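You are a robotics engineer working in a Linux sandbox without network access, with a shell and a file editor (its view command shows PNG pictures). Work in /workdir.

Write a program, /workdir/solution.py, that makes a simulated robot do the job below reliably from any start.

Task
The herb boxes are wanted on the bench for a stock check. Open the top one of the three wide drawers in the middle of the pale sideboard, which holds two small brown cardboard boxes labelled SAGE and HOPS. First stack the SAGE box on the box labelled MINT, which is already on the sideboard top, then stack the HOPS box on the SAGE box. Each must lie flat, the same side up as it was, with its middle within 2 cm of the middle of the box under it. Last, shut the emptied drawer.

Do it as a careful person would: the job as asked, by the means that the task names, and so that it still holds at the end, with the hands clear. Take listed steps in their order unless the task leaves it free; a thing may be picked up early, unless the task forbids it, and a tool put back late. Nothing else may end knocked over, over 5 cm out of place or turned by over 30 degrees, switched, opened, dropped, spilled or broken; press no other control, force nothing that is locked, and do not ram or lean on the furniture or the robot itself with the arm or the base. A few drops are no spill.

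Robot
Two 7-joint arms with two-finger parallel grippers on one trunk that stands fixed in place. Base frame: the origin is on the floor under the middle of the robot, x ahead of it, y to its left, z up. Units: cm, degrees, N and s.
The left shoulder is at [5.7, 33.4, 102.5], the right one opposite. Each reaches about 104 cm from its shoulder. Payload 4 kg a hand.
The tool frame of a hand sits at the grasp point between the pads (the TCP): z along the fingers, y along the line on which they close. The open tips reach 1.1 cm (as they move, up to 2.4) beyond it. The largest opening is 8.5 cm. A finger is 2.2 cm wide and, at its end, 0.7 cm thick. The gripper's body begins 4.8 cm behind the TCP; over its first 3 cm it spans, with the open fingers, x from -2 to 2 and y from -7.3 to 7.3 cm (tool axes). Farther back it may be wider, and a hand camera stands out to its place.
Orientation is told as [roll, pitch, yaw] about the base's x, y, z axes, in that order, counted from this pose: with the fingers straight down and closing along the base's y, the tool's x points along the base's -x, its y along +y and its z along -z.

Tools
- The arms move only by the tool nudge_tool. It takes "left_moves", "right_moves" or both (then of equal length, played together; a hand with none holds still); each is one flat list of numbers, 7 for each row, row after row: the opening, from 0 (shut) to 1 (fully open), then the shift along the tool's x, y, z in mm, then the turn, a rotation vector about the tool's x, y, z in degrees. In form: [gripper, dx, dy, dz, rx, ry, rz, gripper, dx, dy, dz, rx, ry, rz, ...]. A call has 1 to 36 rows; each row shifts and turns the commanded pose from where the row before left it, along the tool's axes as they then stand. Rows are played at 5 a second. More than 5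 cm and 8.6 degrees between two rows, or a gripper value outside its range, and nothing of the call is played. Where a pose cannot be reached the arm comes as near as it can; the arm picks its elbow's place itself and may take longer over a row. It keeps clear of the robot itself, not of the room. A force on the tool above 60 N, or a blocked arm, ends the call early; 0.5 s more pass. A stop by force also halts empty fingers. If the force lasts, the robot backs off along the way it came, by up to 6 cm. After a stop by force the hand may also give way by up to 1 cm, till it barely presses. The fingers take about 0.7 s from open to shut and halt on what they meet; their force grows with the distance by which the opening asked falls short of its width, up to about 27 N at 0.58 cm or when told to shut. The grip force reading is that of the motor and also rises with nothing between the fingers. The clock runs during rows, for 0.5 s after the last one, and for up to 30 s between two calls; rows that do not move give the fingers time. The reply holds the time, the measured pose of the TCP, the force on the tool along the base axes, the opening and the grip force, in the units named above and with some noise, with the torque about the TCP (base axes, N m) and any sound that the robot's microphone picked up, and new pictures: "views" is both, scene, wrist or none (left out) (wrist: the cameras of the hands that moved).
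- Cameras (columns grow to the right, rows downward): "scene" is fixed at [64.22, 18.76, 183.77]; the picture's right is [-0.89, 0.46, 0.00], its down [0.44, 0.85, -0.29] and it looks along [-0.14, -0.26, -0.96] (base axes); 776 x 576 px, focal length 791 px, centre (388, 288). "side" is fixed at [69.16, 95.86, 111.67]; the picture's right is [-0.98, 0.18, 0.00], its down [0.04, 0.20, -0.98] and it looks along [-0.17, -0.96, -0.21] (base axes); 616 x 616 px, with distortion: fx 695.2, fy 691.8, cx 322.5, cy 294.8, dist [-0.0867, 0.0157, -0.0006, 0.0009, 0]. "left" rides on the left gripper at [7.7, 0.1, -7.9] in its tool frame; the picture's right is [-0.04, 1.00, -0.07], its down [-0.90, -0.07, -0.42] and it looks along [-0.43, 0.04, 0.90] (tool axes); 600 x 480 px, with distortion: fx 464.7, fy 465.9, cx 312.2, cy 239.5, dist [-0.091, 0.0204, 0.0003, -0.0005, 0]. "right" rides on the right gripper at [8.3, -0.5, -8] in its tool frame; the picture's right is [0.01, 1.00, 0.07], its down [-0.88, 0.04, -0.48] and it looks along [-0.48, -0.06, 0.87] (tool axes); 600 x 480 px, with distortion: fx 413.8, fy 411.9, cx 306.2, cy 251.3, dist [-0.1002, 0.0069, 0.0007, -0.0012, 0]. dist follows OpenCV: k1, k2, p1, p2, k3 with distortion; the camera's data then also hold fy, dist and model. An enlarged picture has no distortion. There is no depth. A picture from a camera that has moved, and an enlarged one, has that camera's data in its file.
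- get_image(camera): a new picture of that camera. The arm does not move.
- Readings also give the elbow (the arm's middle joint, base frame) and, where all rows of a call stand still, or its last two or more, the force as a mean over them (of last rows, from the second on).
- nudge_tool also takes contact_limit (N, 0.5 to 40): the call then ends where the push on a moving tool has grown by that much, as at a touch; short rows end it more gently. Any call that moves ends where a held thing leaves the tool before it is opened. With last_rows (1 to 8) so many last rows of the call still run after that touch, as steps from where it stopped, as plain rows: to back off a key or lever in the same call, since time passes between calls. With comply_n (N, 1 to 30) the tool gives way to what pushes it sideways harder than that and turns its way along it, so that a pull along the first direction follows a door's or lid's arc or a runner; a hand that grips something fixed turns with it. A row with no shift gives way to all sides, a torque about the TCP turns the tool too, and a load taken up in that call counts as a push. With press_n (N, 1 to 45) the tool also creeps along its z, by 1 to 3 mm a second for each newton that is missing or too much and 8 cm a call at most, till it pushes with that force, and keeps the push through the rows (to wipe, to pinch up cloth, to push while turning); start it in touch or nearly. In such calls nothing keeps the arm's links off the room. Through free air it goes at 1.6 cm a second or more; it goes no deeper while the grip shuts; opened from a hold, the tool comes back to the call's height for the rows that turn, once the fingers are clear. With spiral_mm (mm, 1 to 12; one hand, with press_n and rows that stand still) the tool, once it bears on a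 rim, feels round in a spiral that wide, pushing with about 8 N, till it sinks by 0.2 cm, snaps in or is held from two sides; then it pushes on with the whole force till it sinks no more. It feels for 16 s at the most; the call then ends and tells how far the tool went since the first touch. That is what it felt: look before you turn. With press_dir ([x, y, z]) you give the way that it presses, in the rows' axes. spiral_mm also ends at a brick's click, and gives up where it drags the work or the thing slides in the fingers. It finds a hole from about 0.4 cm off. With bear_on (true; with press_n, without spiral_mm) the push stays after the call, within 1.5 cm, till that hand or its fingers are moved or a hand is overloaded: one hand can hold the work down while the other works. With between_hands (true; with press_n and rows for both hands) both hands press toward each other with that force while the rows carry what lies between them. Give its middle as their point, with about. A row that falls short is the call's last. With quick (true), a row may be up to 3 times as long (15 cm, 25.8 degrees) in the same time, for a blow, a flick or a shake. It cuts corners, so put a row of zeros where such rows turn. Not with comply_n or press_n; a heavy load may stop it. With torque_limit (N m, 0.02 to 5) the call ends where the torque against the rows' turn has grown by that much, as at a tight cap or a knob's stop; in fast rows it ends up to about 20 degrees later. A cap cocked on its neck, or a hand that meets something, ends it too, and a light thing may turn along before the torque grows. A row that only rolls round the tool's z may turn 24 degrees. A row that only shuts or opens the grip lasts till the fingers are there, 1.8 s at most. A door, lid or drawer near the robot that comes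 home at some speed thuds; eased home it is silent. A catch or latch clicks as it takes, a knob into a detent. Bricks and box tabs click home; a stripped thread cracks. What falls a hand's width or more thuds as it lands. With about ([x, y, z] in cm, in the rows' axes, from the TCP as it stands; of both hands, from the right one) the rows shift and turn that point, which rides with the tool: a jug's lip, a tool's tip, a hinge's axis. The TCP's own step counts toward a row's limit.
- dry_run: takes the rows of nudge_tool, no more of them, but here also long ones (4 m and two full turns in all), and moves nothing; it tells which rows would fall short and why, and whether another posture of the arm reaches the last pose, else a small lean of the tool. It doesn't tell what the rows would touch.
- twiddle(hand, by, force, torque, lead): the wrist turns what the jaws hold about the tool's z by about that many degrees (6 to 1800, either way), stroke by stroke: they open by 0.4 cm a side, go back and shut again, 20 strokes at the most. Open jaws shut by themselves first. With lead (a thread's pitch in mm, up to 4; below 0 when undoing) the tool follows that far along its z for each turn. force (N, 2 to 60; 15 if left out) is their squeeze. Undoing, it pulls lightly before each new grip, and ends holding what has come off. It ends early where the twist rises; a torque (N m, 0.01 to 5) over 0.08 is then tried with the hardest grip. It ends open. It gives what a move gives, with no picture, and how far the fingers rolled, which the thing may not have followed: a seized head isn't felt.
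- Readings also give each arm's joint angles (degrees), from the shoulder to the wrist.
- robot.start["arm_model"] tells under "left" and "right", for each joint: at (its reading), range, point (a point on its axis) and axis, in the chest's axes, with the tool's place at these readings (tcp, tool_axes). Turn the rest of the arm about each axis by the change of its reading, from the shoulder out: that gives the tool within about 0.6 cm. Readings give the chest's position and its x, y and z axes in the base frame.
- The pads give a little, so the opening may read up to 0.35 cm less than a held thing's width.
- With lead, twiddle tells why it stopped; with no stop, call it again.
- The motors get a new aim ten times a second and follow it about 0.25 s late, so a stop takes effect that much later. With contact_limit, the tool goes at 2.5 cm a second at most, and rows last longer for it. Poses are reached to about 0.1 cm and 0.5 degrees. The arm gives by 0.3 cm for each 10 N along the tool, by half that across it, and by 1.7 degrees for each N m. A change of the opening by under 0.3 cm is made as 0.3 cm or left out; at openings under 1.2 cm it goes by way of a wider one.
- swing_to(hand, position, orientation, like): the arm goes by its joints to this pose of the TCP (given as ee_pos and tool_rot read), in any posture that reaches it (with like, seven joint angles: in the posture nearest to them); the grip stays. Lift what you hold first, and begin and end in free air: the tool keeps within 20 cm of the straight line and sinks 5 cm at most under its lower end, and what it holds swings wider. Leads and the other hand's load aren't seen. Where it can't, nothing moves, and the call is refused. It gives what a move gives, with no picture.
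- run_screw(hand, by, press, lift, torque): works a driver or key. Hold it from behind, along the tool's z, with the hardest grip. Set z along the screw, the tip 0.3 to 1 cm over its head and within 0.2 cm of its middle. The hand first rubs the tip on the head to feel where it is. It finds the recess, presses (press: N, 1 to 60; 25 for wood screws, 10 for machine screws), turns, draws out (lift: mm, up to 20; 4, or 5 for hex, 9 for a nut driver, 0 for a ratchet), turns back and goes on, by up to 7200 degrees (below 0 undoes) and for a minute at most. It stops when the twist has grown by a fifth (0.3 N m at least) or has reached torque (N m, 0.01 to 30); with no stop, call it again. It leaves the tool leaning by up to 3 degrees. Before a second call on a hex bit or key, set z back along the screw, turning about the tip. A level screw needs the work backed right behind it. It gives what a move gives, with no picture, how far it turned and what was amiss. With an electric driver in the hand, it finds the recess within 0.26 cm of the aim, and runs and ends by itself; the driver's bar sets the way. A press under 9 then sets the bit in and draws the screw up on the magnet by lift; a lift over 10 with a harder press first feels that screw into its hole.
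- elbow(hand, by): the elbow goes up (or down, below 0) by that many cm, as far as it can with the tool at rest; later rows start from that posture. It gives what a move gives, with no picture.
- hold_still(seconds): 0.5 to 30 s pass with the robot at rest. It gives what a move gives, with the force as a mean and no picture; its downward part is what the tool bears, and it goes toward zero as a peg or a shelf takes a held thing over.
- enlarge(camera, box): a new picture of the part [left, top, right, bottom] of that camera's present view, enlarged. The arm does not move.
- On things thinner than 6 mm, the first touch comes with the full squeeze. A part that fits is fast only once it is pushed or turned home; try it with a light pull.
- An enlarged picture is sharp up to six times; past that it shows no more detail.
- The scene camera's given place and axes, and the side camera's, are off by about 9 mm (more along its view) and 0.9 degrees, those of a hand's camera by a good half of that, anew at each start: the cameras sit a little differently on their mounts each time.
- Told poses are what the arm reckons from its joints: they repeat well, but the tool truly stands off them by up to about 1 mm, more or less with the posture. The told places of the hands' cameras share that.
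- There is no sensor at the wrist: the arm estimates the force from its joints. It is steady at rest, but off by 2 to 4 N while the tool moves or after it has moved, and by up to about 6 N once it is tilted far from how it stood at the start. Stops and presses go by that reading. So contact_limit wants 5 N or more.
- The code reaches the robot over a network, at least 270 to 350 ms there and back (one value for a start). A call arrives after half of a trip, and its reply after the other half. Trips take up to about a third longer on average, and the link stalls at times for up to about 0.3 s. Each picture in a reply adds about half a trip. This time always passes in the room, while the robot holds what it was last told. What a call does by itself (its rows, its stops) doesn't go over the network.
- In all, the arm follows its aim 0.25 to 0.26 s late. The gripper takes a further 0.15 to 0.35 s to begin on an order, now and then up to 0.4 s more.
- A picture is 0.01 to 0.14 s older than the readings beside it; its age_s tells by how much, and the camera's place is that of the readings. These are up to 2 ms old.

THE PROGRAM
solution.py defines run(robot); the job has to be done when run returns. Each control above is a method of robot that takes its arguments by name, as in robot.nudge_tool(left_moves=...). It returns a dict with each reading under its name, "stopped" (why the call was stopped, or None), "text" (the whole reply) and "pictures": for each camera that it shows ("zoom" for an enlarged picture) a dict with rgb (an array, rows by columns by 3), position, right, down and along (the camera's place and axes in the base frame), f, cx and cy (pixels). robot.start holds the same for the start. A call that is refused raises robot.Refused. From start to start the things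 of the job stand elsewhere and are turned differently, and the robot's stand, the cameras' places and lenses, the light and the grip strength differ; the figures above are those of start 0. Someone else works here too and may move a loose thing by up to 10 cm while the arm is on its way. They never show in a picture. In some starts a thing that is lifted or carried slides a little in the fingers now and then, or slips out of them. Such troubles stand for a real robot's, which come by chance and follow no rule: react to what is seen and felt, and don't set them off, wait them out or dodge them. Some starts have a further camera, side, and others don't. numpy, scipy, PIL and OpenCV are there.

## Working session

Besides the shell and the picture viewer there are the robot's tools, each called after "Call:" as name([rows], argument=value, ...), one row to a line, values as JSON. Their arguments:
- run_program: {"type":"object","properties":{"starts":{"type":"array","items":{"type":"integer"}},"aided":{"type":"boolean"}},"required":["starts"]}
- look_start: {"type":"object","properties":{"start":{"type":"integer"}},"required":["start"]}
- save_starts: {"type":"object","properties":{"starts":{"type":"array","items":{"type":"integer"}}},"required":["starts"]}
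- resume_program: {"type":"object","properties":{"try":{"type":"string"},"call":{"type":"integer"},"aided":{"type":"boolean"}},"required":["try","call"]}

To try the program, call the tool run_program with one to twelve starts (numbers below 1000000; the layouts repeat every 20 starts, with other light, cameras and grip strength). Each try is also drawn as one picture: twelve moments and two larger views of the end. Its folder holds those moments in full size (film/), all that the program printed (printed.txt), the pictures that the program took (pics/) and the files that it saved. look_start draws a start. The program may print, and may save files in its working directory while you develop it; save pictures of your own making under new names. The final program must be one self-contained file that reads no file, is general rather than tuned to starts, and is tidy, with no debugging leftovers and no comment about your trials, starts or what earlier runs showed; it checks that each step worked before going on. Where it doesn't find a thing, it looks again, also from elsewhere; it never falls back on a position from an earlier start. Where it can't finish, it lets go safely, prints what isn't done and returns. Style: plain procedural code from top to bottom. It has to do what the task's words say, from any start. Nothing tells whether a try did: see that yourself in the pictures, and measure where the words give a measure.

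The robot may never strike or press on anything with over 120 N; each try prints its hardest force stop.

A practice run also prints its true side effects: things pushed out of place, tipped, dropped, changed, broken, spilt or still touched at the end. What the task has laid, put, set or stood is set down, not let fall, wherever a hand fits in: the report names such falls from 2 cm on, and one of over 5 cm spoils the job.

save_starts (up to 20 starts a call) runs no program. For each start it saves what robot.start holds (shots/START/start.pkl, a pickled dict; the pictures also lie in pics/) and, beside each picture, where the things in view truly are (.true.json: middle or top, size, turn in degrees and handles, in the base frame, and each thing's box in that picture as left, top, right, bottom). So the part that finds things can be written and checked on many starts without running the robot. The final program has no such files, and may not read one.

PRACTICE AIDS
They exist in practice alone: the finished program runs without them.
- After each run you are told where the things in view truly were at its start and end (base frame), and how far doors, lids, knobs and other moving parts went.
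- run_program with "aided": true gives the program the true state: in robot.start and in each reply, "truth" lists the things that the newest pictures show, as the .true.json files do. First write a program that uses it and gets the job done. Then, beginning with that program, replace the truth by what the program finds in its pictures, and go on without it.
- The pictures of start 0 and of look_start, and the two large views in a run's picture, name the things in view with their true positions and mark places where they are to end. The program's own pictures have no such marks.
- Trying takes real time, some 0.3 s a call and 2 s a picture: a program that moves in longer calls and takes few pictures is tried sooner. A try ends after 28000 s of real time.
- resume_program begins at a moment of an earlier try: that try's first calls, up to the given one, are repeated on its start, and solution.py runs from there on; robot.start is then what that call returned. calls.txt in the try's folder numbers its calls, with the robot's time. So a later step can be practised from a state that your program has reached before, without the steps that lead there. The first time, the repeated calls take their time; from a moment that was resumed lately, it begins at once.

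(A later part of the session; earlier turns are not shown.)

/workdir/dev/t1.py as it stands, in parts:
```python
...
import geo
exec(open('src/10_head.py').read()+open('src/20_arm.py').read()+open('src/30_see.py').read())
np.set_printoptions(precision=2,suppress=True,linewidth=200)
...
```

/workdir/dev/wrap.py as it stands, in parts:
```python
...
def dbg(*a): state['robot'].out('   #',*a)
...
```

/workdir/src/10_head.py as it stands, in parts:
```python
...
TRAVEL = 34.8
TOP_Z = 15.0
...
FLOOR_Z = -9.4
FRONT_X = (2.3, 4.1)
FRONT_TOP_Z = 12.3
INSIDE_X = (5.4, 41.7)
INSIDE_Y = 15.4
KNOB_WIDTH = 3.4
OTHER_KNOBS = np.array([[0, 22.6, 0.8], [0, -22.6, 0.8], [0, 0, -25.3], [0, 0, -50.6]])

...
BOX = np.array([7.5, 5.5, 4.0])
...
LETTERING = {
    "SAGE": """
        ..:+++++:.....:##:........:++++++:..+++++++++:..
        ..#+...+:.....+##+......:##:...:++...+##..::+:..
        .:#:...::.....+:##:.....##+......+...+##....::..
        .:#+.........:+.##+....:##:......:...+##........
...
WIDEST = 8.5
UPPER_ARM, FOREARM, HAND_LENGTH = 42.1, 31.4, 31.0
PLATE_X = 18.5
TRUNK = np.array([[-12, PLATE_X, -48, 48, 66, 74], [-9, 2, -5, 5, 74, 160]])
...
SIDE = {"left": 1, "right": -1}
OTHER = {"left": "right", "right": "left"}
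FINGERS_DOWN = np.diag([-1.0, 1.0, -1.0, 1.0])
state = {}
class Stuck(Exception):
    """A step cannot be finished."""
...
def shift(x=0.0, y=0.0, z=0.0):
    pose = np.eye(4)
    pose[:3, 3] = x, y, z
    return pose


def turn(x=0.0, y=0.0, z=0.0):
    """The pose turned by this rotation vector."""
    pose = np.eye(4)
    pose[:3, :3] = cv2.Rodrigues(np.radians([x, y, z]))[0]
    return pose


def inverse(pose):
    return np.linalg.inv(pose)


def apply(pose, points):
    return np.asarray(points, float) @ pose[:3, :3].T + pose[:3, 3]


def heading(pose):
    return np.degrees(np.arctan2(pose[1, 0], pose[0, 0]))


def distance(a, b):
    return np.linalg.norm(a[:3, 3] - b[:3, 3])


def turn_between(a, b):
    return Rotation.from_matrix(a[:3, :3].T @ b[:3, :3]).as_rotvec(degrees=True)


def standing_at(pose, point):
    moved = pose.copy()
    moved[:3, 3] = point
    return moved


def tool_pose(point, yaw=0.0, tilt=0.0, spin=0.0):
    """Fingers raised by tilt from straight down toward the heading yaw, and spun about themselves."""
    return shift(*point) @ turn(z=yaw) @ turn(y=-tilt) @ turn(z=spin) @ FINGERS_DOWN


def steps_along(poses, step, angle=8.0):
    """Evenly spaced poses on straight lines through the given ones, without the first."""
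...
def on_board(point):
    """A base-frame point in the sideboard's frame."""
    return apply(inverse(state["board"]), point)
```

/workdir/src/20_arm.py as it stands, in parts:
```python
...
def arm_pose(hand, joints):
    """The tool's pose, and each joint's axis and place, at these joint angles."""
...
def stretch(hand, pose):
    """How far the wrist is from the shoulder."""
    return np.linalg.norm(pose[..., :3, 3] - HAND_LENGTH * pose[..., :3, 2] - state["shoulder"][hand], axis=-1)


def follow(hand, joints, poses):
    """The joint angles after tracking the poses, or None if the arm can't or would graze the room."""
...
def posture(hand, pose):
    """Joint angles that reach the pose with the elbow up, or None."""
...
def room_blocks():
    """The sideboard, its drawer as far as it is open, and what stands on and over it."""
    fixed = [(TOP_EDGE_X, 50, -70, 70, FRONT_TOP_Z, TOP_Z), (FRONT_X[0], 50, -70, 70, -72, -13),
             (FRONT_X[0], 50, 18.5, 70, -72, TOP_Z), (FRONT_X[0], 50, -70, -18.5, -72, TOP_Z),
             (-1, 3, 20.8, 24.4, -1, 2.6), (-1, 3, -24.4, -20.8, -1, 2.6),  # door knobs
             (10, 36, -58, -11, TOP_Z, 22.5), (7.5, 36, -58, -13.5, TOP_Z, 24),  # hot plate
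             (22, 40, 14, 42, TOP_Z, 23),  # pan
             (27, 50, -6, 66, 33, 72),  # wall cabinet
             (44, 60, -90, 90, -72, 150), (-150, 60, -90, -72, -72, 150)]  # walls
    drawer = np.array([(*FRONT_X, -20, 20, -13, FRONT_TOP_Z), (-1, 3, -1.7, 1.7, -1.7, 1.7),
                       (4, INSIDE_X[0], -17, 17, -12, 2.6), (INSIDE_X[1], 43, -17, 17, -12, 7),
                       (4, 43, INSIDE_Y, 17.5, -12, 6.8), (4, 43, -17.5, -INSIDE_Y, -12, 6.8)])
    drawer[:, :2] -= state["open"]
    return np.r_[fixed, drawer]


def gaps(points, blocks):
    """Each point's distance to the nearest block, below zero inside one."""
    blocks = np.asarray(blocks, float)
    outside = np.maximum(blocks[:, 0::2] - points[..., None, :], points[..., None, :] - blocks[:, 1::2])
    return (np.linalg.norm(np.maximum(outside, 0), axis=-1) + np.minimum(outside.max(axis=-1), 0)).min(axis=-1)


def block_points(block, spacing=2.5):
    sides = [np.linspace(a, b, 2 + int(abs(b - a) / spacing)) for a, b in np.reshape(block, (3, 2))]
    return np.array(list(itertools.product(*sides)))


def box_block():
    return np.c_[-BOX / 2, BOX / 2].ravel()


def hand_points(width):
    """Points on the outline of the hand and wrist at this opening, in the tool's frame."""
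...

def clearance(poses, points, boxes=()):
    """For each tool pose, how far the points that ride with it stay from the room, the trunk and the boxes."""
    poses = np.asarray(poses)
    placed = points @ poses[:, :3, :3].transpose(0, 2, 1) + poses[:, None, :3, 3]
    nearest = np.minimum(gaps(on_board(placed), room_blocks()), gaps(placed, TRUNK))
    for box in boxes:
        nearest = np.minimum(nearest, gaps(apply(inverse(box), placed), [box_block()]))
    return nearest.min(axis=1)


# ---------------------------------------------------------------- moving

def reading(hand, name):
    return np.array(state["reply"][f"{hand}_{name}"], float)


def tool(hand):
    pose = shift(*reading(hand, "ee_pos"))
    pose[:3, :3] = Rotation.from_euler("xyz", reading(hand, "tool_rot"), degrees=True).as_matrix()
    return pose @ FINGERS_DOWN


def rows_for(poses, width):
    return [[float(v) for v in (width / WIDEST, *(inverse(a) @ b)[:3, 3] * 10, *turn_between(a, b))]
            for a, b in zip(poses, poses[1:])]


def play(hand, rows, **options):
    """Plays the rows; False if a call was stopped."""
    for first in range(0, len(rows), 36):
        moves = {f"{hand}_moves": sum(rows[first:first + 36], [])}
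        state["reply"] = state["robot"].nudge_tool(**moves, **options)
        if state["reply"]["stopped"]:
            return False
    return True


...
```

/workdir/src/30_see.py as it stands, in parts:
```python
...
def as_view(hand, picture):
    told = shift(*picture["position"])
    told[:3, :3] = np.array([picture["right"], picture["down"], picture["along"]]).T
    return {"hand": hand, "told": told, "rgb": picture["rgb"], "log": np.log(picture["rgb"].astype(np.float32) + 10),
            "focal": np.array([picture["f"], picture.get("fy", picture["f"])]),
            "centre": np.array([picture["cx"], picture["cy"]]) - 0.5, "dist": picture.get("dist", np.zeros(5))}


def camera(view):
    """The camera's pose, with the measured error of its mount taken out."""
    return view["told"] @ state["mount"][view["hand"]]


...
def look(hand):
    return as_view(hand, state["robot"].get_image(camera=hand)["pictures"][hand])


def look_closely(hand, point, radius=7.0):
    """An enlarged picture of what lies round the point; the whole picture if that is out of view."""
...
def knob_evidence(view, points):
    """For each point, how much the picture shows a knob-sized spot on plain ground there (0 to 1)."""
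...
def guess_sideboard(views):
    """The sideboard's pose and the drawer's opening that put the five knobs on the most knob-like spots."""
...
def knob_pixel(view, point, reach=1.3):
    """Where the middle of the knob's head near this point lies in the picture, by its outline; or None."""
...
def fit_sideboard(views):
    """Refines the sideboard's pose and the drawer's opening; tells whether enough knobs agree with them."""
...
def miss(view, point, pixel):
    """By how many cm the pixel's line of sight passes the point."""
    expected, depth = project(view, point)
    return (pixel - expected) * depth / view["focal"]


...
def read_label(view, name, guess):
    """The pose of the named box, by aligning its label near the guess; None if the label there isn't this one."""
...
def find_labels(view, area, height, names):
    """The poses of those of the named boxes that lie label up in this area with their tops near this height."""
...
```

```bash
cd /workdir; python3 - <<'E'
s=open('src/10_head.py').read()
s=s.replace("[[0, 22.6, 0.8], [0, -22.6, 0.8], [0, 0, -25.3], [0, 0, -50.6]]","[[0, 22.6, 0.3], [0, -22.6, 0.3], [0, 0, -25.6], [0, 0, -51.2]]")
open('src/10_head.py','w').write(s)
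s=open('src/20_arm.py').read()
a=s.index('def clearance(');b=s.index('# ---------------------------------------------------------------- moving')
s=s[:a]+'''def clearance(hand, poses, points, boxes=(), ground=None):
    """How far points that ride with the tool stay from the room, the robot and the boxes, over these poses.

    With the height of a ground, the points may come near that, but have to stay over it.
    """
    poses = np.asarray(poses)
    placed = (points @ poses[:, :3, :3].transpose(0, 2, 1) + poses[:, None, :3, 3]).reshape(-1, 3)
    blocks = room_blocks()
    if ground is not None:
        if placed[:, 2].min() < ground + 0.35:
            return 0.0
        blocks = blocks[blocks[:, 5] + state["board"][2, 3] > ground + 1]
    nearest = [gaps(on_board(placed), blocks).min(), gaps(placed, TRUNK).min(),
               np.linalg.norm(placed[::4, None] - state["spine"][OTHER[hand]], axis=-1).min() - 11]
    return min(nearest + [gaps(apply(inverse(box), placed), [box_block()]).min() for box in boxes])


'''+s[b:]
s=s.replace("(4, 43, -17.5, -INSIDE_Y, -12, 6.8)])","(4, 43, -17.5, -INSIDE_Y, -12, 6.8),\n                       (4, 43, -17, 17, -12, FLOOR_Z)])")
a=s.index('def play(')
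s=s[:a]+'''def take_reply(reply):
    state["reply"] = reply
    for hand in SIDE:
        wrist = apply(tool(hand), [0, 0, -HAND_LENGTH])
        state["spine"][hand] = np.r_[np.linspace(apply(tool(hand), [0, 0, -5]), wrist, 5),
                                     np.linspace(wrist, reading(hand, "elbow"), 5)]


def aim(hand):
    """The pose that the tool is told to hold, from which the next rows count."""
    return state["aim"].get(hand, tool(hand))


def play(hand, rows, **options):
    """Plays the rows; False if a call was stopped."""
    for first in range(0, len(rows), 36):
        take_reply(state["robot"].nudge_tool(**{f"{hand}_moves": sum(rows[first:first + 36], [])}, **options))
        if state["reply"]["stopped"]:
            state["aim"].pop(hand, None)
            return False
    return True


def glide(hand, *goals, step=3.0, **options):
    """Moves the tool on straight lines through the goals; tells whether it arrived."""
    here = aim(hand)
    rows = rows_for([here] + steps_along([here, *goals], step), state["width"][hand])
    arrived = play(hand, rows, **options) and is_at(hand, goals[-1])
    state["aim"][hand] = goals[-1]
    if not arrived or "comply_n" in options:
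        del state["aim"][hand]
    return arrived


def is_at(hand, goal):
    return distance(tool(hand), goal) < 2 and np.linalg.norm(turn_between(tool(hand), goal)) < 8


def grip(hand, width):
    """Sets the opening and gives the one reached."""
    width = float(np.clip(width, 0, WIDEST))
    if width != state["width"][hand]:
        state["width"][hand] = width
        play(hand, [[width / WIDEST, 0, 0, 0, 0, 0, 0]] * 2)
    return float(reading(hand, "grip_width"))


def swing(hand, goal, joints):
    angles = Rotation.from_matrix((goal @ FINGERS_DOWN)[:3, :3]).as_euler("xyz", degrees=True)
    try:
        take_reply(state["robot"].swing_to(hand=hand, position=goal[:3, 3].tolist(), orientation=angles.tolist(),
                                           like=joints.tolist()))
    except state["robot"].Refused:
        return False
    state["aim"].pop(hand, None)
    if state["reply"]["stopped"] or not is_at(hand, goal):
        return False
    state["aim"][hand] = goal
    return True


def ways_out(pose):
    """Ever longer ways from the pose into the free air in front of the sideboard."""
    back = pose @ shift(z=-7)
    x, y, z = on_board(back[:3, 3])
    risen = standing_at(pose, apply(state["board"], [x if z > TOP_Z else min(x, -9), y, max(z, 24)]))
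    free = standing_at(pose, apply(state["board"], [np.clip(x, -24, -16), 0.5 * y, max(z, 34)]))
    return [[pose], [pose, back], [pose, back, risen], [pose, back, risen, free]]


def travel(hand, goal):
    """Takes the empty hand to the goal, elbow up, by the shortest way that is clear; tells whether it arrived."""
    if distance(tool(hand), goal) < 0.4 and np.linalg.norm(turn_between(tool(hand), goal)) < 1:
        return True
    points, boxes = hand_points(state["width"][hand]), state["boxes"].values()
    ways = sorted(itertools.product(ways_out(tool(hand)), ways_out(goal)), key=lambda w: len(w[0]) + len(w[1]))
    for leave, arrive in ways:
        leaving, arriving = steps_along(leave, 3), steps_along(arrive[::-1], 3)
        first, second = follow(hand, reading(hand, "joint angles"), leaving), posture(hand, arrive[-1])
        if first is None or second is None or follow(hand, second, arriving) is None:
            continue
        swept = [arm_pose(hand, joints)[0] for joints in np.linspace(first, second, 30)]
        if clearance(hand, swept, points, boxes) < 3:
            continue
        if clearance(hand, leaving + swept[:1] + arriving, points, boxes) < 0.4:
            continue
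        if leaving and not glide(hand, *leave[1:]):
            return False
        if swing(hand, arrive[-1], second):
            return not arriving or glide(hand, *arrive[-2::-1])
        direct = steps_along([tool(hand), *arrive[::-1]], 3)
        if follow(hand, reading(hand, "joint angles"), direct) is None:
            return False
        return clearance(hand, direct, points, boxes) > 1.5 and glide(hand, *arrive[::-1])
    return False


'''
open('src/20_arm.py','w').write(s)
E
cat > src/40_find.py <<'E'
# ---------------------------------------------------------------- getting to know the place

def find_sideboard():
    """Finds the sideboard roughly by its knobs, from further places if the first pictures don't show it."""
    views = [state["lens"][hand] for hand in SIDE]
    for aside, yaw, tilt in (22, -15, 8), (30, -35, 20), (20, 10, 0), (None, None, None):
        board, opening = guess_sideboard(views)
        if board is not None:
            state.update(board=board, open=opening)
            if fit_sideboard(views):
                return
            del state["board"]
        for hand in SIDE if aside else ():
            goal = tool_pose([33, aside * SIDE[hand], 114], yaw * SIDE[hand], tilt, (20 - yaw) * SIDE[hand])
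            joints = posture(hand, goal)
            if joints is not None and swing(hand, goal, joints):
                views.append(look(hand))
    raise Stuck("the sideboard's knobs were not found")


def stand_by(hand):
    """Puts this hand to the side, where its camera overlooks the sideboard's top."""
    side = SIDE[hand]
    for x, spin in itertools.product((-12, -18, -24), (180, 160, 200)):
        if travel(hand, state["board"] @ tool_pose([x, 36 * side, 46], -50 * side, 68, spin)):
            return
    raise Stuck(f"the {hand} hand found no way to the side")


def face_point(hand, point, away, tilt, spin, yaw=0.0):
    """Points the hand's camera at the point, as nearly from this distance and side as the arm can."""
    toward = point - state["shoulder"][hand]
    ahead = np.degrees(np.arctan2(toward[1], toward[0])) / 2
    changes = sorted(itertools.product((0, 5, 10, 16, 22), (0, 10, -10, 20, 30, 40), (0, 20, -20, 40, -40)),
                     key=lambda change: 1.5 * change[0] + abs(change[1]) + 0.5 * abs(change[2]))
    for farther, flatter, spun in changes:
        sight = np.array([-0.3, 0, 0.954])
        goal = tool_pose(point, ahead + yaw, tilt + flatter, spin + spun)
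        goal = goal @ shift(*-(state["bracket"][hand][:3, 3] + (away + farther) * sight))
        if goal[2, :3] @ sight > -0.45 or posture(hand, goal) is None:
            continue
        if clearance(hand, [goal], hand_points(WIDEST), state["boxes"].values()) > 4 and travel(hand, goal):
            return True
    return False


def fit_mounts(sightings):
    """Finds the cameras' mount errors that make the sightings of one level box agree; gives the box or None."""
    rough = levelled(camera(sightings[0][0]) @ sightings[0][1])

    def unpack(values):
        mounts = {hand: shift(*v[:3]) @ turn(*v[3:]) for hand, v in zip(SIDE, values[5:].reshape(2, 6))}
        return rough @ shift(*values[:3]) @ turn(z=values[3]), mounts

    def disagreement(values):
        box, mounts = unpack(values)
        terms = [values[4:5] / 0.01, values[5:] / 0.4]
        for view, seen in sightings:
            pose = view["told"] @ mounts[view["hand"]]
            off = apply(inverse(pose), box[:3, 3]) - seen[:3, 3] * (1 + values[4])
            sight = seen[:3, 3] / np.linalg.norm(seen[:3, 3])
            terms += [(off - 0.5 * sight * (off @ sight)) / 0.07, turn_between(box, pose @ seen) / [1.2, 1.2, 0.3]]
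        return np.concatenate(terms)

    fit = least_squares(disagreement, np.zeros(17))
    dbg("mounts", fit.x[4:], "res", np.abs(fit.fun[13:]).reshape(-1, 6).max(1))  # DEV
    if np.abs(fit.fun[13:]).max() > 6:
        return None
    box, state["mount"] = unpack(fit.x)
    return box


def calibrate(hand):
    """Looks at one label on the top from several sides, to measure how the hand's camera really sits."""
    for _ in range(3):
        found = search_top(hand, list(LETTERING), enough=1)
        if not found:
            continue
        name, box = next(iter(found.items()))
        state["boxes"][name] = box
        views = []
        for away, tilt, spin in (28, 5, 0), (22, 25, 90), (30, 55, 180), (24, 25, 260):
            if face_point(hand, box[:3, 3], away, tilt, spin * SIDE[hand]):
                views.append(look_closely(hand, box[:3, 3]))
        travel(hand, over_knobs(hand))
        views.append(look_closely(OTHER[hand], box[:3, 3], 9))
        sightings = [(view, inverse(camera(view)) @ pose) for view in views
                     if (pose := track_label(view, name, box)) is not None]
        if sum(view["hand"] == hand for view, _ in sightings) >= 3 and (box := fit_mounts(sightings)) is not None:
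            state["boxes"][name] = box
            return
    raise Stuck("no box on the sideboard's top could be measured")


def work_with(hand):
    """Makes this hand the working one and the other the watching one."""
    state["hand"] = hand
    stand_by(OTHER[hand])
    calibrate(hand)


def over_knobs(hand):
    return state["board"] @ tool_pose([-20, 0, 40], 0, 8, 10 * SIDE[hand])


def knob_grasp():
    return state["board"] @ tool_pose([-state["open"] - 0.1, 0, 0.1], 0, 40)


def measure_sideboard(hand):
    """Measures the sideboard again with the calibrated camera, from afar and from near the knob."""
    views = []
    for aside in 0, 6, -6:
        for goal in over_knobs(hand), knob_grasp() @ shift(z=-12):
            if travel(hand, goal @ shift(y=aside)):
                views.append(look(hand))
        fit_sideboard(views)
        if fit_sideboard(views):
            return
    raise Stuck("the sideboard's knobs could not be measured")


# ---------------------------------------------------------------- keeping track of the boxes

def upright(box):
    """A frame along the box's edges whose z is the one most nearly up, and the box's size along its axes."""
    up = np.abs(box[2, :3]).argmax()
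    first, second = [axis for axis in range(3) if axis != up]
    frame = box.copy()
    frame[:3, 0], frame[:3, 2] = box[:3, first], box[:3, up] * np.sign(box[2, up])
    frame[:3, 1] = np.cross(frame[:3, 2], frame[:3, 0])
    return frame, BOX[[first, second, up]]


def lean(box):
    return np.degrees(np.arccos(min(1.0, np.abs(box[2, :3]).max())))


def levelled(box):
    frame = upright(box)[0]
    return shift(*box[:3, 3]) @ turn(z=heading(frame)) @ inverse(frame) @ box


def foot(box):
    """The height of the box's lowest corner, in the base frame."""
    return box[2, 3] - np.abs(box[2, :3]) @ BOX / 2


def in_drawer(box):
    return on_board(box[:3, 3])[2] < FRONT_TOP_Z


def settled(view, box):
    """The seen box laid flat and moved along the line of sight onto the level that it rests on, if it is near one."""
    if lean(box) > 9:
        return box
    box = levelled(box)
    levels = state["board"][2, 3] + np.add.outer([FLOOR_Z, TOP_Z], BOX[2] * np.arange(3)).ravel()
    rise = min(levels - foot(box), key=abs)
    sight = apply(box, [0, 0, BOX[2] / 2]) - camera(view)[:3, 3]
    return shift(*sight * rise / sight[2]) @ box if abs(rise) < 0.9 else box


def track_label(view, name, box, reach=4.0):
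    """The pose of the named box, whose label should show within reach of where it was; or None."""
    pose = read_label(view, name, box)
    if pose is None and box[2, 2] > 0.9:
        x, y, z = on_board(apply(box, [0, 0, BOX[2] / 2]))
        pose = find_labels(view, (x - reach, x + reach, y - reach, y + reach), z, [name]).get(name)
    dbg("track", name, view["hand"], None if pose is None else show(pose), state.get("last"))  # DEV
    return pose


def labels_on_top(view, names):
    found = {}
    for layers in 1, 2, 3:
        missing = [name for name in names if name not in found]
        if missing:
            found.update(find_labels(view, (0, 40, -22, 30), TOP_Z + layers * BOX[2], missing))
    return found


def search_top(hand, names, enough):
    """Looks for labels on the sideboard's top, from one place after another, till enough are found."""
    found = labels_on_top(look_closely(OTHER[hand], apply(state["board"], [15, 3, TOP_Z + 4]), 19), names)
    for x, y, tilt, spin in (12, 2, 10, 0), (16, 2, 55, 180), (16, 18, 55, 180), (16, -14, 55, 180):
        if len(found) < enough and face_point(hand, apply(state["board"], [x, y, TOP_Z + 4]), 36, tilt, spin):
            found.update(labels_on_top(look(hand), [name for name in names if name not in found]))
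    return found


def over_drawer(hand):
    return state["board"] @ tool_pose([15 - state["open"], 0, 24], 0, -6, 10 * SIDE[hand])


def take_stock():
    """Brings the poses of all three boxes up to date."""
    hand, boxes = state["hand"], state["boxes"]
    grip(hand, WIDEST)
    travel(hand, over_drawer(hand))
    found = {}
    view = look(hand)
    area = (INSIDE_X[0] - state["open"], INSIDE_X[1] - state["open"], -INSIDE_Y, INSIDE_Y)
    for name, box in find_labels(view, area, FLOOR_Z + BOX[2], list(LETTERING)).items():
        found[name] = settled(view, box)
    for name, box in sorted(boxes.items(), key=lambda item: -item[1][2, 3]):
        if name in found or in_drawer(box):
            continue
        if any(covers(other, box) for other in found.values()):
            found[name] = box
            continue
        view = look_closely(OTHER[hand], box[:3, 3], 14)
        if (pose := track_label(view, name, box, 12)) is not None:
            found[name] = settled(view, pose)
    missing = [name for name in LETTERING if name not in found]
    if missing:
        found.update(search_top(hand, missing, len(missing)))
    dbg("stock", {n: show(b) for n, b in found.items()})  # DEV
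    if len(found) < 3:
        raise Stuck("a box was not found")
    boxes.update(found)


def covers(upper, lower):
    return 2 < upper[2, 3] - lower[2, 3] < 7 and np.linalg.norm(upper[:2, 3] - lower[:2, 3]) < 4.5


def rests_on(name, under):
    upper, lower = state["boxes"][name], state["boxes"][under]
    return (upper[2, 2] > 0.99 and abs(upper[2, 3] - lower[2, 3] - BOX[2]) < 1
            and np.linalg.norm(upper[:2, 3] - lower[:2, 3]) < 1.2)


E
cat > src/50_plan.py <<'E'
# ---------------------------------------------------------------- planning to move a box

def grasps(hand, box, others):
    """The ways in which the hand can take the box, the best first."""
    frame, size = upright(box)
    options = []
    for quarter, pitch, roll, slide in itertools.product(range(4), range(-60, 46, 15), (0, -8, 8, -16, 16),
                                                         (0, -1.2, 1.2)):
        length, width = size[quarter % 2], size[1 - quarter % 2]
        depth = 1.3 - 4 * np.sin(np.radians(abs(roll)))
        sine, cosine = np.sin(np.radians(pitch)), np.cos(np.radians(pitch))
        # The box's nearest corner must stay out of the knuckles.
        back = max(0, length / 2 * abs(sine) + slide * sine + depth * cosine - 2.3)
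        at = frame @ turn(z=90 * quarter) @ shift(slide, 0, size[2] / 2 - depth)
        leaning = turn(y=-pitch) @ FINGERS_DOWN @ shift(z=-back)
        pose = at @ turn(x=roll) @ leaning
        if stretch(hand, pose) > 72 or (roll and width > 7):
            continue
        cost = 2.5 * (width > 7) + 0.17 * abs(roll) + (pitch / 40) ** 2 + 1.5 * (pitch > 30) + 0.6 * abs(slide)
        for play, extra in (2.6, 0), (1.3, 1.2):
            opening = min(WIDEST, width + play + 3 * np.sin(np.radians(abs(roll))))
            room = clearance(hand, [pose, pose @ shift(z=-3), pose @ shift(z=-6)], hand_points(opening), others,
                             foot(box))
            if room > 0.45:
                options.append({"cost": cost + extra + 3 * max(0, 1.6 - room), "pose": pose, "opening": opening,
                                "width": width, "held": inverse(at @ leaning) @ box})
            if room > 1.2 or width > 7:
                break
    return sorted(options, key=lambda option: option["cost"])


def way_up(hand, grasp, box, others, height):
    """The way by which the hand comes down to the box and takes it up to this height, from the top; or None."""
    pose = grasp["pose"]
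    near = pose @ shift(z=-6)
    x, y, _ = on_board(near[:3, 3])
    tops = [(x, y)]
    if in_drawer(box):
        tops = [(np.clip(x, rim + 5 - state["open"], -rim), y * part) for rim in (9, 13) for part in (0.8, 0.3)]
    corners = block_points(box_block())
    start = apply(inverse(pose) @ box, corners)
    if clearance(hand, [pose @ shift(z=-2), pose @ shift(z=-4)], start, others, foot(box)) < -0.25:
        return None
    points = np.r_[hand_points(grasp["opening"]), apply(grasp["held"], corners)]
    ways = []
    for x, y in tops:
        top = standing_at(pose, [*apply(state["board"], [x, y, 0])[:2], max(height, near[2, 3] + 2)])
        ways.append((clearance(hand, steps_along([near, top], 3)[1:] + [top], points, others), [top, near, pose]))
    room, way = max(ways, key=lambda option: min(option[0], 3))
    return way if room > 0.7 else None


def plan_move(hand, name, goals):
    """The best grasp and path that put the box into one of the goals, given as (cost, pose); or None."""
    box = state["boxes"][name]
    others = [pose for other, pose in state["boxes"].items() if other != name]
    height = max([pose[2, 3] + upright(pose)[1][2] / 2 for pose in others] + [state["board"][2, 3] + TOP_Z]) + 3
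    corners = block_points(box_block())
    best = None
    for grasp in grasps(hand, box, others):
        for cost, goal in sorted(goals, key=lambda option: option[0]):
            cost += grasp["cost"]
            if best and cost >= best["total"]:
                break
            place = goal @ inverse(grasp["held"])
            if place[2, 2] > -0.45 or stretch(hand, shift(z=3) @ place) > 72:
                continue
            opened = hand_points(min(WIDEST, grasp["width"] + 1.8))
            room = clearance(hand, [place, place @ shift(z=-3), place @ shift(z=-7)], opened, others, foot(goal))
            cost += 2 * max(0, 1.2 - room) + 0.3 * max(0, stretch(hand, place) - 68)
            if room < 0.45 or (best and cost >= best["total"]):
                continue
            if "way" not in grasp:
                grasp["way"] = way_up(hand, grasp, box, others, height + grasp["pose"][2, 3] - foot(box))
                grasp["joints"] = grasp["way"] and posture(hand, grasp["way"][0])
                if grasp["joints"] is not None:
                    down_and_up = steps_along(grasp["way"] + grasp["way"][1::-1], 3)
                    grasp["joints"] = follow(hand, grasp["joints"], down_and_up)
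            if grasp["joints"] is None:
                break
            carry = way_across(hand, grasp["joints"], grasp["way"][0], place,
                               np.r_[hand_points(grasp["width"]), apply(grasp["held"], corners)], others)
            if carry:
                best = dict(grasp, total=cost, goal=goal, carry=carry)
    dbg("plan", name, best and (round(best["total"], 2), best["width"], best["opening"], show(best["pose"]), "held", show(best["held"]), "goal", show(best["goal"])))  # DEV
    return best


def way_across(hand, joints, start, place, points, others):
    """The low way by which the loaded hand gets from the start to just over the place; or None."""
    hover = shift(z=3) @ place
    for rise in 0, 5:
        high = standing_at(hover, [*hover[:2, 3], max(hover[2, 3], start[2, 3]) + rise])
        way = [standing_at(start, [*start[:2, 3], high[2, 3]]), high, hover]
        steps = steps_along([start, *way], 3)
        if follow(hand, joints, steps + [place]) is not None and clearance(hand, steps, points, others) > 1.2:
            return way
    return None


def goals_on(under):
    """Poses on the middle of this box, the squarer with it the cheaper."""
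    return [(3.5 * abs(np.sin(np.radians(yaw))) ** 0.7, under @ shift(z=BOX[2]) @ turn(z=yaw))
            for yaw in range(0, 360, 15)]


E
cat > src/60_task.py <<'E'
# ---------------------------------------------------------------- handling a box

def holding(hand, width):
    return abs(reading(hand, "grip_width") - width) < 0.9


def feel_way(hand, goal, step, limit=7):
    """Creeps toward the goal till something firm is in the way; tells whether it got there."""
    for _ in range(3):
        before = tool(hand)
        if glide(hand, goal, step=step, contact_limit=limit):
            return True
        if distance(before, tool(hand)) < 0.5 or distance(tool(hand), goal) < 1.2:
            break
    return False


def pick_up(hand, name, plan):
    """Takes the box up as planned, if it still lies there; tells whether the hand has it."""
    top, near, pose = plan["way"]
    box = state["boxes"][name]
    if not travel(hand, top):
        return False
    grip(hand, plan["opening"])
    if glide(hand, near, step=2):
        view = look(hand)
        seen = track_label(view, name, box)
        if seen is not None:
            seen = state["boxes"][name] = settled(view, seen)
            if distance(seen, box) < 0.8 and np.linalg.norm(turn_between(seen, box)) < 6:
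                pose = seen @ inverse(box) @ pose
                glide(hand, pose @ shift(z=-4.5), step=1)
                if feel_way(hand, pose, 0.4) or distance(tool(hand), pose) < 0.7:
                    grip(hand, 0)
                    if holding(hand, plan["width"]):
                        if glide(hand, near, step=1) and glide(hand, top, step=2) and holding(hand, plan["width"]):
                            return True
                        dbg("LOST")  # DEV
                        look(hand)  # DEV
                        return False
                    grip(hand, plan["opening"])
                glide(hand, near, step=1)
    glide(hand, top)
    return False


def put_down(hand, name, plan, under):
    look(hand)  # DEV
    if under:
        view = look_closely(OTHER[hand], state["boxes"][under][:3, 3], 14)
        track_label(view, under, state["boxes"][under], 12)
    if not glide(hand, *plan["carry"], step=2):
        dbg("LOST")  # DEV
        look(hand)  # DEV
        return
    track_label(look(hand), name, tool(hand) @ plan["held"])  # DEV
    dbg("expected", show(tool(hand) @ plan["held"]))  # DEV
    look_closely(OTHER[hand], plan["goal"][:3, 3], 10)  # DEV
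    place = plan["goal"] @ inverse(plan["held"])
    feel_way(hand, shift(z=-1) @ place, 0.2)
    grip(hand, plan["width"] + 1.8)
    state["boxes"][name] = plan["goal"]
    glide(hand, aim(hand) @ shift(z=-7), step=1.2)


def stack_boxes():
    for _ in range(6):
        take_stock()
        hand = state["hand"]
        if not rests_on("SAGE", "MINT"):
            name, under = "SAGE", "MINT"
        elif not rests_on("HOPS", "SAGE"):
            name, under = "HOPS", "SAGE"
        else:
            return
        plan = plan_move(hand, name, goals_on(state["boxes"][under]))
        if plan is None:
            raise Stuck("no plan")
        if pick_up(hand, name, plan):
            put_down(hand, name, plan, under)
    raise Stuck("too many tries")


# ---------------------------------------------------------------- the drawer

def find_knob(hand):
    """Measures the drawer's opening by its knob, which the hand's camera has in view; tells whether it could."""
    view = look(hand)
    openings = np.arange(-1, TRAVEL + 1, 0.3)
    places = apply(state["board"], np.outer(-openings, [1, 0, 0]))
    likely = knob_evidence(view, places) - 0.004 * np.abs(openings - state["open"])
    pixel = knob_pixel(view, places[likely.argmax()])
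    if pixel is None:
        return False
    fit = least_squares(lambda x: miss(view, apply(state["board"], [-x[0], 0, 0]), pixel), [openings[likely.argmax()]])
    dbg("knob", state["open"], fit.x, fit.fun, likely.max())  # DEV
    if np.linalg.norm(fit.fun) > 1.2:
        return False
    state["open"] = fit.x[0]
    return True


def see_opening(hand):
    """Looks down on the knob, from other places too if need be, and notes how far the drawer is open."""
    for back, height in (2, 20), (6, 28), (-6, 34), (0, 40):
        x = max(-state["open"] - back, 24 - state["board"][0, 3])
        if travel(hand, state["board"] @ tool_pose([x, 0, height], 0, 8, 15 * SIDE[hand])) and find_knob(hand):
            return
    raise Stuck("the drawer's knob was lost from sight")


def pull_knob(hand, opening):
    """Takes the knob and draws the drawer out to this opening."""
    grasp = knob_grasp()
    grip(hand, WIDEST)
    if not travel(hand, grasp @ shift(z=-12)):
        return
    glide(hand, grasp @ shift(z=-4), step=2)
    feel_way(hand, grasp, 0.5, 10)
    grip(hand, 0)
    if holding(hand, KNOB_WIDTH):
        outward = -state["board"][:3, 0]
        glide(hand, shift(*outward * (opening - state["open"])) @ aim(hand), step=1.2, comply_n=12)
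        state["open"] += (tool(hand)[:3, 3] - grasp[:3, 3]) @ outward
    grip(hand, WIDEST)
    glide(hand, aim(hand) @ shift(z=-4), shift(z=8) @ aim(hand) @ shift(z=-4), step=2)


def hook_front(hand, opening):
    """Draws the drawer further out with the shut fingertips behind its front's upper edge."""
    grip(hand, 0)
    behind = state["board"] @ tool_pose([FRONT_X[1] + 3 - state["open"], 0, FRONT_TOP_Z])
    if travel(hand, shift(z=8) @ behind) and feel_way(hand, behind, 0.5, 10):
        glide(hand, behind @ shift(x=opening - state["open"] + 1.9), step=0.8)
        state["open"] = FRONT_X[1] + 1.1 - on_board(tool(hand)[:3, 3])[0]
        glide(hand, aim(hand) @ shift(x=-2), step=1)
    glide(hand, shift(z=8) @ aim(hand))
    grip(hand, WIDEST)


def open_drawer():
    """Opens the drawer as far as its runners and the robot's own trunk allow."""
    hand = state["hand"]
    room = state["board"][0, 3] - PLATE_X
    wanted = min(TRAVEL - 0.6, room - 3)
    by_knob = min(wanted, room - 16)
    for _ in range(6):
        if state["open"] > wanted - 1.2:
            return
        if state["open"] < min(14, by_knob - 2):
            pull_knob(hand, by_knob)
        else:
            hook_front(hand, wanted)
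        see_opening(hand)
    raise Stuck("the drawer did not come open")


def shut_drawer():
    """Pushes the drawer home with the shut fingertips on its front, over the knob."""
    hand = state["hand"]
    for limit in 12, 25, 40:
        see_opening(hand)
        grip(hand, 0)
        start = state["board"] @ tool_pose([-state["open"] - 2, 0, 10], 0, 25 if state["open"] > 12 else 40)
        nearly = state["board"] @ tool_pose([-2, 0, 10], 0, 40)
        if travel(hand, shift(z=11) @ start) and glide(hand, start, step=1.5):
            glide(hand, nearly, step=1.2)
            glide(hand, shift(*state["board"][:3, 0] * 3.5) @ nearly, step=0.25, contact_limit=limit)
            state["open"] = max(0.0, -on_board(tool(hand)[:3, 3])[0])
            glide(hand, shift(*state["board"][:3, 0] * -4) @ aim(hand), step=1.5)
        grip(hand, WIDEST)
        see_opening(hand)
        if state["open"] < 0.4:
            return
    raise Stuck("the drawer did not go home")


def run(robot):
    state.clear()
    state.update(robot=robot, boxes={}, aim={}, spine={}, width=dict.fromkeys(SIDE, WIDEST),
                 mount=dict.fromkeys(SIDE, np.eye(4)))
    take_reply(robot.start)
    state["lens"] = {hand: as_view(hand, robot.start["pictures"][hand]) for hand in SIDE}
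    state["bracket"] = {hand: inverse(tool(hand)) @ state["lens"][hand]["told"] for hand in SIDE}
    joints = {hand: arm_pose(hand, np.zeros(7))[2] for hand in SIDE}
    state["shoulder"] = {hand: np.r_[places[0, :2], places[1, 2]] for hand, places in joints.items()}
    try:
        find_sideboard()
        dbg("board", show(state["board"]), state["open"])  # DEV
        work_with("left" if state["board"][1, 3] > 0 else "right")
        dbg("mint", show(state["boxes"]["MINT"]))  # DEV
        measure_sideboard(state["hand"])
        dbg("board", show(state["board"]), state["open"])  # DEV
        open_drawer()
        stack_boxes()
        shut_drawer()
        print("Done")
    except Stuck as reason:
        print("Not done:", reason)
E
cat >> dev/wrap.py <<'E'
def show(T): return str(np.r_[T[:3,3],Rotation.from_matrix(T[:3,:3]).as_euler('xyz',degrees=True)].round(2).tolist())
E
cat > dev/build.sh <<'E'
cd /workdir
if [ "$1" = final ]; then cat src/*.py | grep -v '# DEV$' > solution.py; else cat src/*.py dev/wrap.py $1 > solution.py; fi
python3 -c "import ast;ast.parse(open('solution.py').read())"; wc -l solution.py
E
bash dev/build.sh
```

```text
1233 solution.py
```

Call:
run_program(starts=[0,1,2,4], aided=true)

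```text
start 0: the program ran to its end; ended at 80 s after 23 calls; force stops 0; side effects: none; picture: runs/005_start0/film.png
truly, at the start (base frame, cm): top sideboard drawer middle [85.3, -6.0, 67.3], slid to 0.0 (shut 0.0, open 34.8); dried herb box middle [80.0, -2.1, 87.6], turned -135.0 degrees
truly, at the end (base frame, cm): top sideboard drawer middle [53.2, -5.6, 67.3], slid to 32.05 (shut 0.0, open 34.8); dried herb box middle [54.0, 3.9, 63.2], turned 77.0 degrees; dried herb box middle [80.0, -2.1, 87.6], turned -135.0 degrees; dried herb box middle [65.6, -4.4, 63.2], turned -178.0 degrees
truly, parts that move: top sideboard drawer slides from 0 (shut) to 348 (open) mm: 0 at the start, 0 to 320.5 on the way, 320.5 at the end; left hot plate heat dial turns from 210 (shut) to 0 (open) degrees: 210 at the start, 210 to 210 on the way, 210 at the end; corks drawer slides from 0 (shut) to 125 (open) mm: 0 at the start, 0 to 0 on the way, 0 at the end; middle sideboard drawer slides from 0 (shut) to 348 (open) mm: 0 at the start, 0 to 0 on the way, 0 at the end
Not done: the drawer's knob was lost from sight

start 1: the program ran to its end; ended at 79 s after 21 calls; force stops 0; side effects: none; picture: runs/005_start1/film.png
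truly, at the start (base frame, cm): top sideboard drawer middle [66.8, -5.6, 66.9], slid to 5.44 (shut 0.0, open 34.8); dried herb box middle [62.8, 0.5, 62.7], turned -129.0 degrees; dried herb box middle [64.2, -2.0, 87.2], turned -120.0 degrees; dried herb box middle [74.0, -15.5, 62.7], turned 56.0 degrees; left hot plate heat dial middle [63.4, -28.3, 89.5], turned to 210.0 degrees (shut 210.0, open 0.0); right hot plate heat dial middle [64.2, -51.3, 89.5], turned to 210.0 degrees (shut 210.0, open 0.0)
truly, at the end (base frame, cm): top sideboard drawer middle [52.7, -6.1, 66.9], slid to 19.49 (shut 0.0, open 34.8); dried herb box middle [48.8, 0.0, 62.7], turned -129.0 degrees; dried herb box middle [64.2, -2.0, 87.2], turned -120.0 degrees; dried herb box middle [59.9, -16.0, 62.7], turned 56.0 degrees; left hot plate heat dial middle [63.4, -28.3, 89.5], turned to 210.0 degrees (shut 210.0, open 0.0)
truly, parts that move: top sideboard drawer slides from 0 (shut) to 348 (open) mm: 54.4 at the start, 54.4 to 194.9 on the way, 194.9 at the end; left hot plate heat dial turns from 210 (shut) to 0 (open) degrees: 210 at the start, 210 to 210 on the way, 210 at the end; right hot plate heat dial turns from 210 (shut) to 0 (open) degrees: 210 at the start, 210 to 210 on the way, 210 at the end; corks drawer slides from 0 (shut) to 125 (open) mm: 0 at the start, 0 to 0 on the way, 0 at the end; vials drawer slides from 0 (shut) to 125 (open) mm: 0 at the start, 0 to 0 on the way, 0 at the end; caps drawer slides from 0 (shut) to 125 (open) mm: 0 at the start, 0 to 0 on the way, 0 at the end; middle sideboard drawer slides from 0 (shut) to 348 (open) mm: 0 at the start, 0 to 0 on the way, 0 at the end
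Not done: the drawer's knob was lost from sight

start 2: the program ran to its end; ended at 80 s after 23 calls; force stops 0; side effects: none; picture: runs/005_start2/film.png
truly, at the start (base frame, cm): top sideboard drawer middle [74.9, -0.1, 67.5], slid to 0.0 (shut 0.0, open 34.8); dried herb box middle [65.2, 1.8, 87.8], turned 109.0 degrees; left hot plate heat dial middle [66.0, -22.8, 90.1], turned to 210.0 degrees (shut 210.0, open 0.0); right hot plate heat dial middle [66.7, -45.8, 90.1], turned to 210.0 degrees (shut 210.0, open 0.0)
truly, at the end (base frame, cm): top sideboard drawer middle [53.0, -0.7, 67.5], slid to 21.98 (shut 0.0, open 34.8); dried herb box middle [60.5, 6.6, 63.3], turned 62.0 degrees; dried herb box middle [65.2, 1.8, 87.8], turned 109.0 degrees; left hot plate heat dial middle [66.0, -22.8, 90.1], turned to 210.0 degrees (shut 210.0, open 0.0)
truly, parts that move: top sideboard drawer slides from 0 (shut) to 348 (open) mm: 0 at the start, 0 to 219.8 on the way, 219.8 at the end; left hot plate heat dial turns from 210 (shut) to 0 (open) degrees: 210 at the start, 210 to 210 on the way, 210 at the end; right hot plate heat dial turns from 210 (shut) to 0 (open) degrees: 210 at the start, 210 to 210 on the way, 210 at the end; corks drawer slides from 0 (shut) to 125 (open) mm: 0 at the start, 0 to 0 on the way, 0 at the end; caps drawer slides from 0 (shut) to 125 (open) mm: 0 at the start, 0 to 0 on the way, 0 at the end; middle sideboard drawer slides from 0 (shut) to 348 (open) mm: 0 at the start, 0 to 0 on the way, 0 at the end
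Not done: the drawer's knob was lost from sight

start 4: the program ran to its end; ended at 258 s after 91 calls; force stops 0; side effects: herb hops broken; picture: runs/005_start4/film.png
truly, at the start (base frame, cm): top sideboard drawer middle [74.1, -0.4, 67.5], slid to 5.35 (shut 0.0, open 34.8); dried herb box middle [84.4, 6.9, 63.3], turned 4.0 degrees; dried herb box middle [76.7, 4.7, 87.8], turned -117.0 degrees; dried herb box middle [86.1, -3.2, 63.3], turned 11.0 degrees; left hot plate heat dial middle [67.6, -22.3, 90.1], turned to 210.0 degrees (shut 210.0, open 0.0); right hot plate heat dial middle [65.2, -45.2, 90.1], turned to 210.0 degrees (shut 210.0, open 0.0)
truly, at the end (base frame, cm): top sideboard drawer middle [46.2, 2.5, 67.5], slid to 33.42 (shut 0.0, open 34.8); dried herb box middle [76.4, 4.2, 91.8], turned -117.0 degrees; dried herb box middle [76.8, 4.7, 87.8], turned -117.0 degrees; dried herb box middle [77.1, 3.8, 95.8], turned 17.0 degrees; left hot plate heat dial middle [67.6, -22.3, 90.1], turned to 210.0 degrees (shut 210.0, open 0.0); right hot plate heat dial middle [65.2, -45.2, 90.1], turned to 210.0 degrees (shut 210.0, open 0.0); hot plate middle [80.4, -35.2, 90.0], turned -96.0 degrees; corks drawer middle [98.2, 2.6, 110.7], slid to 0.0 (shut 0.0, open 12.5); vials drawer middle [98.2, 2.6, 121.9], slid to 0.0 (shut 0.0, open 12.5)
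truly, parts that move: top sideboard drawer slides from 0 (shut) to 348 (open) mm: 53.5 at the start, 53.5 to 334.2 on the way, 334.2 at the end; left hot plate heat dial turns from 210 (shut) to 0 (open) degrees: 210 at the start, 210 to 210 on the way, 210 at the end; right hot plate heat dial turns from 210 (shut) to 0 (open) degrees: 210 at the start, 210 to 210 on the way, 210 at the end; corks drawer slides from 0 (shut) to 125 (open) mm: 0 at the start, 0 to 0 on the way, 0 at the end; vials drawer slides from 0 (shut) to 125 (open) mm: 0 at the start, 0 to 0 on the way, 0 at the end; caps drawer slides from 0 (shut) to 125 (open) mm: 0 at the start, 0 to 0 on the way, 0 at the end; droppers drawer slides from 0 (shut) to 125 (open) mm: 0 at the start, 0 to 0 on the way, 0 at the end; tins drawer slides from 0 (shut) to 125 (open) mm: 0 at the start, 0 to 0 on the way, 0 at the end
Not done: a box was not found
```

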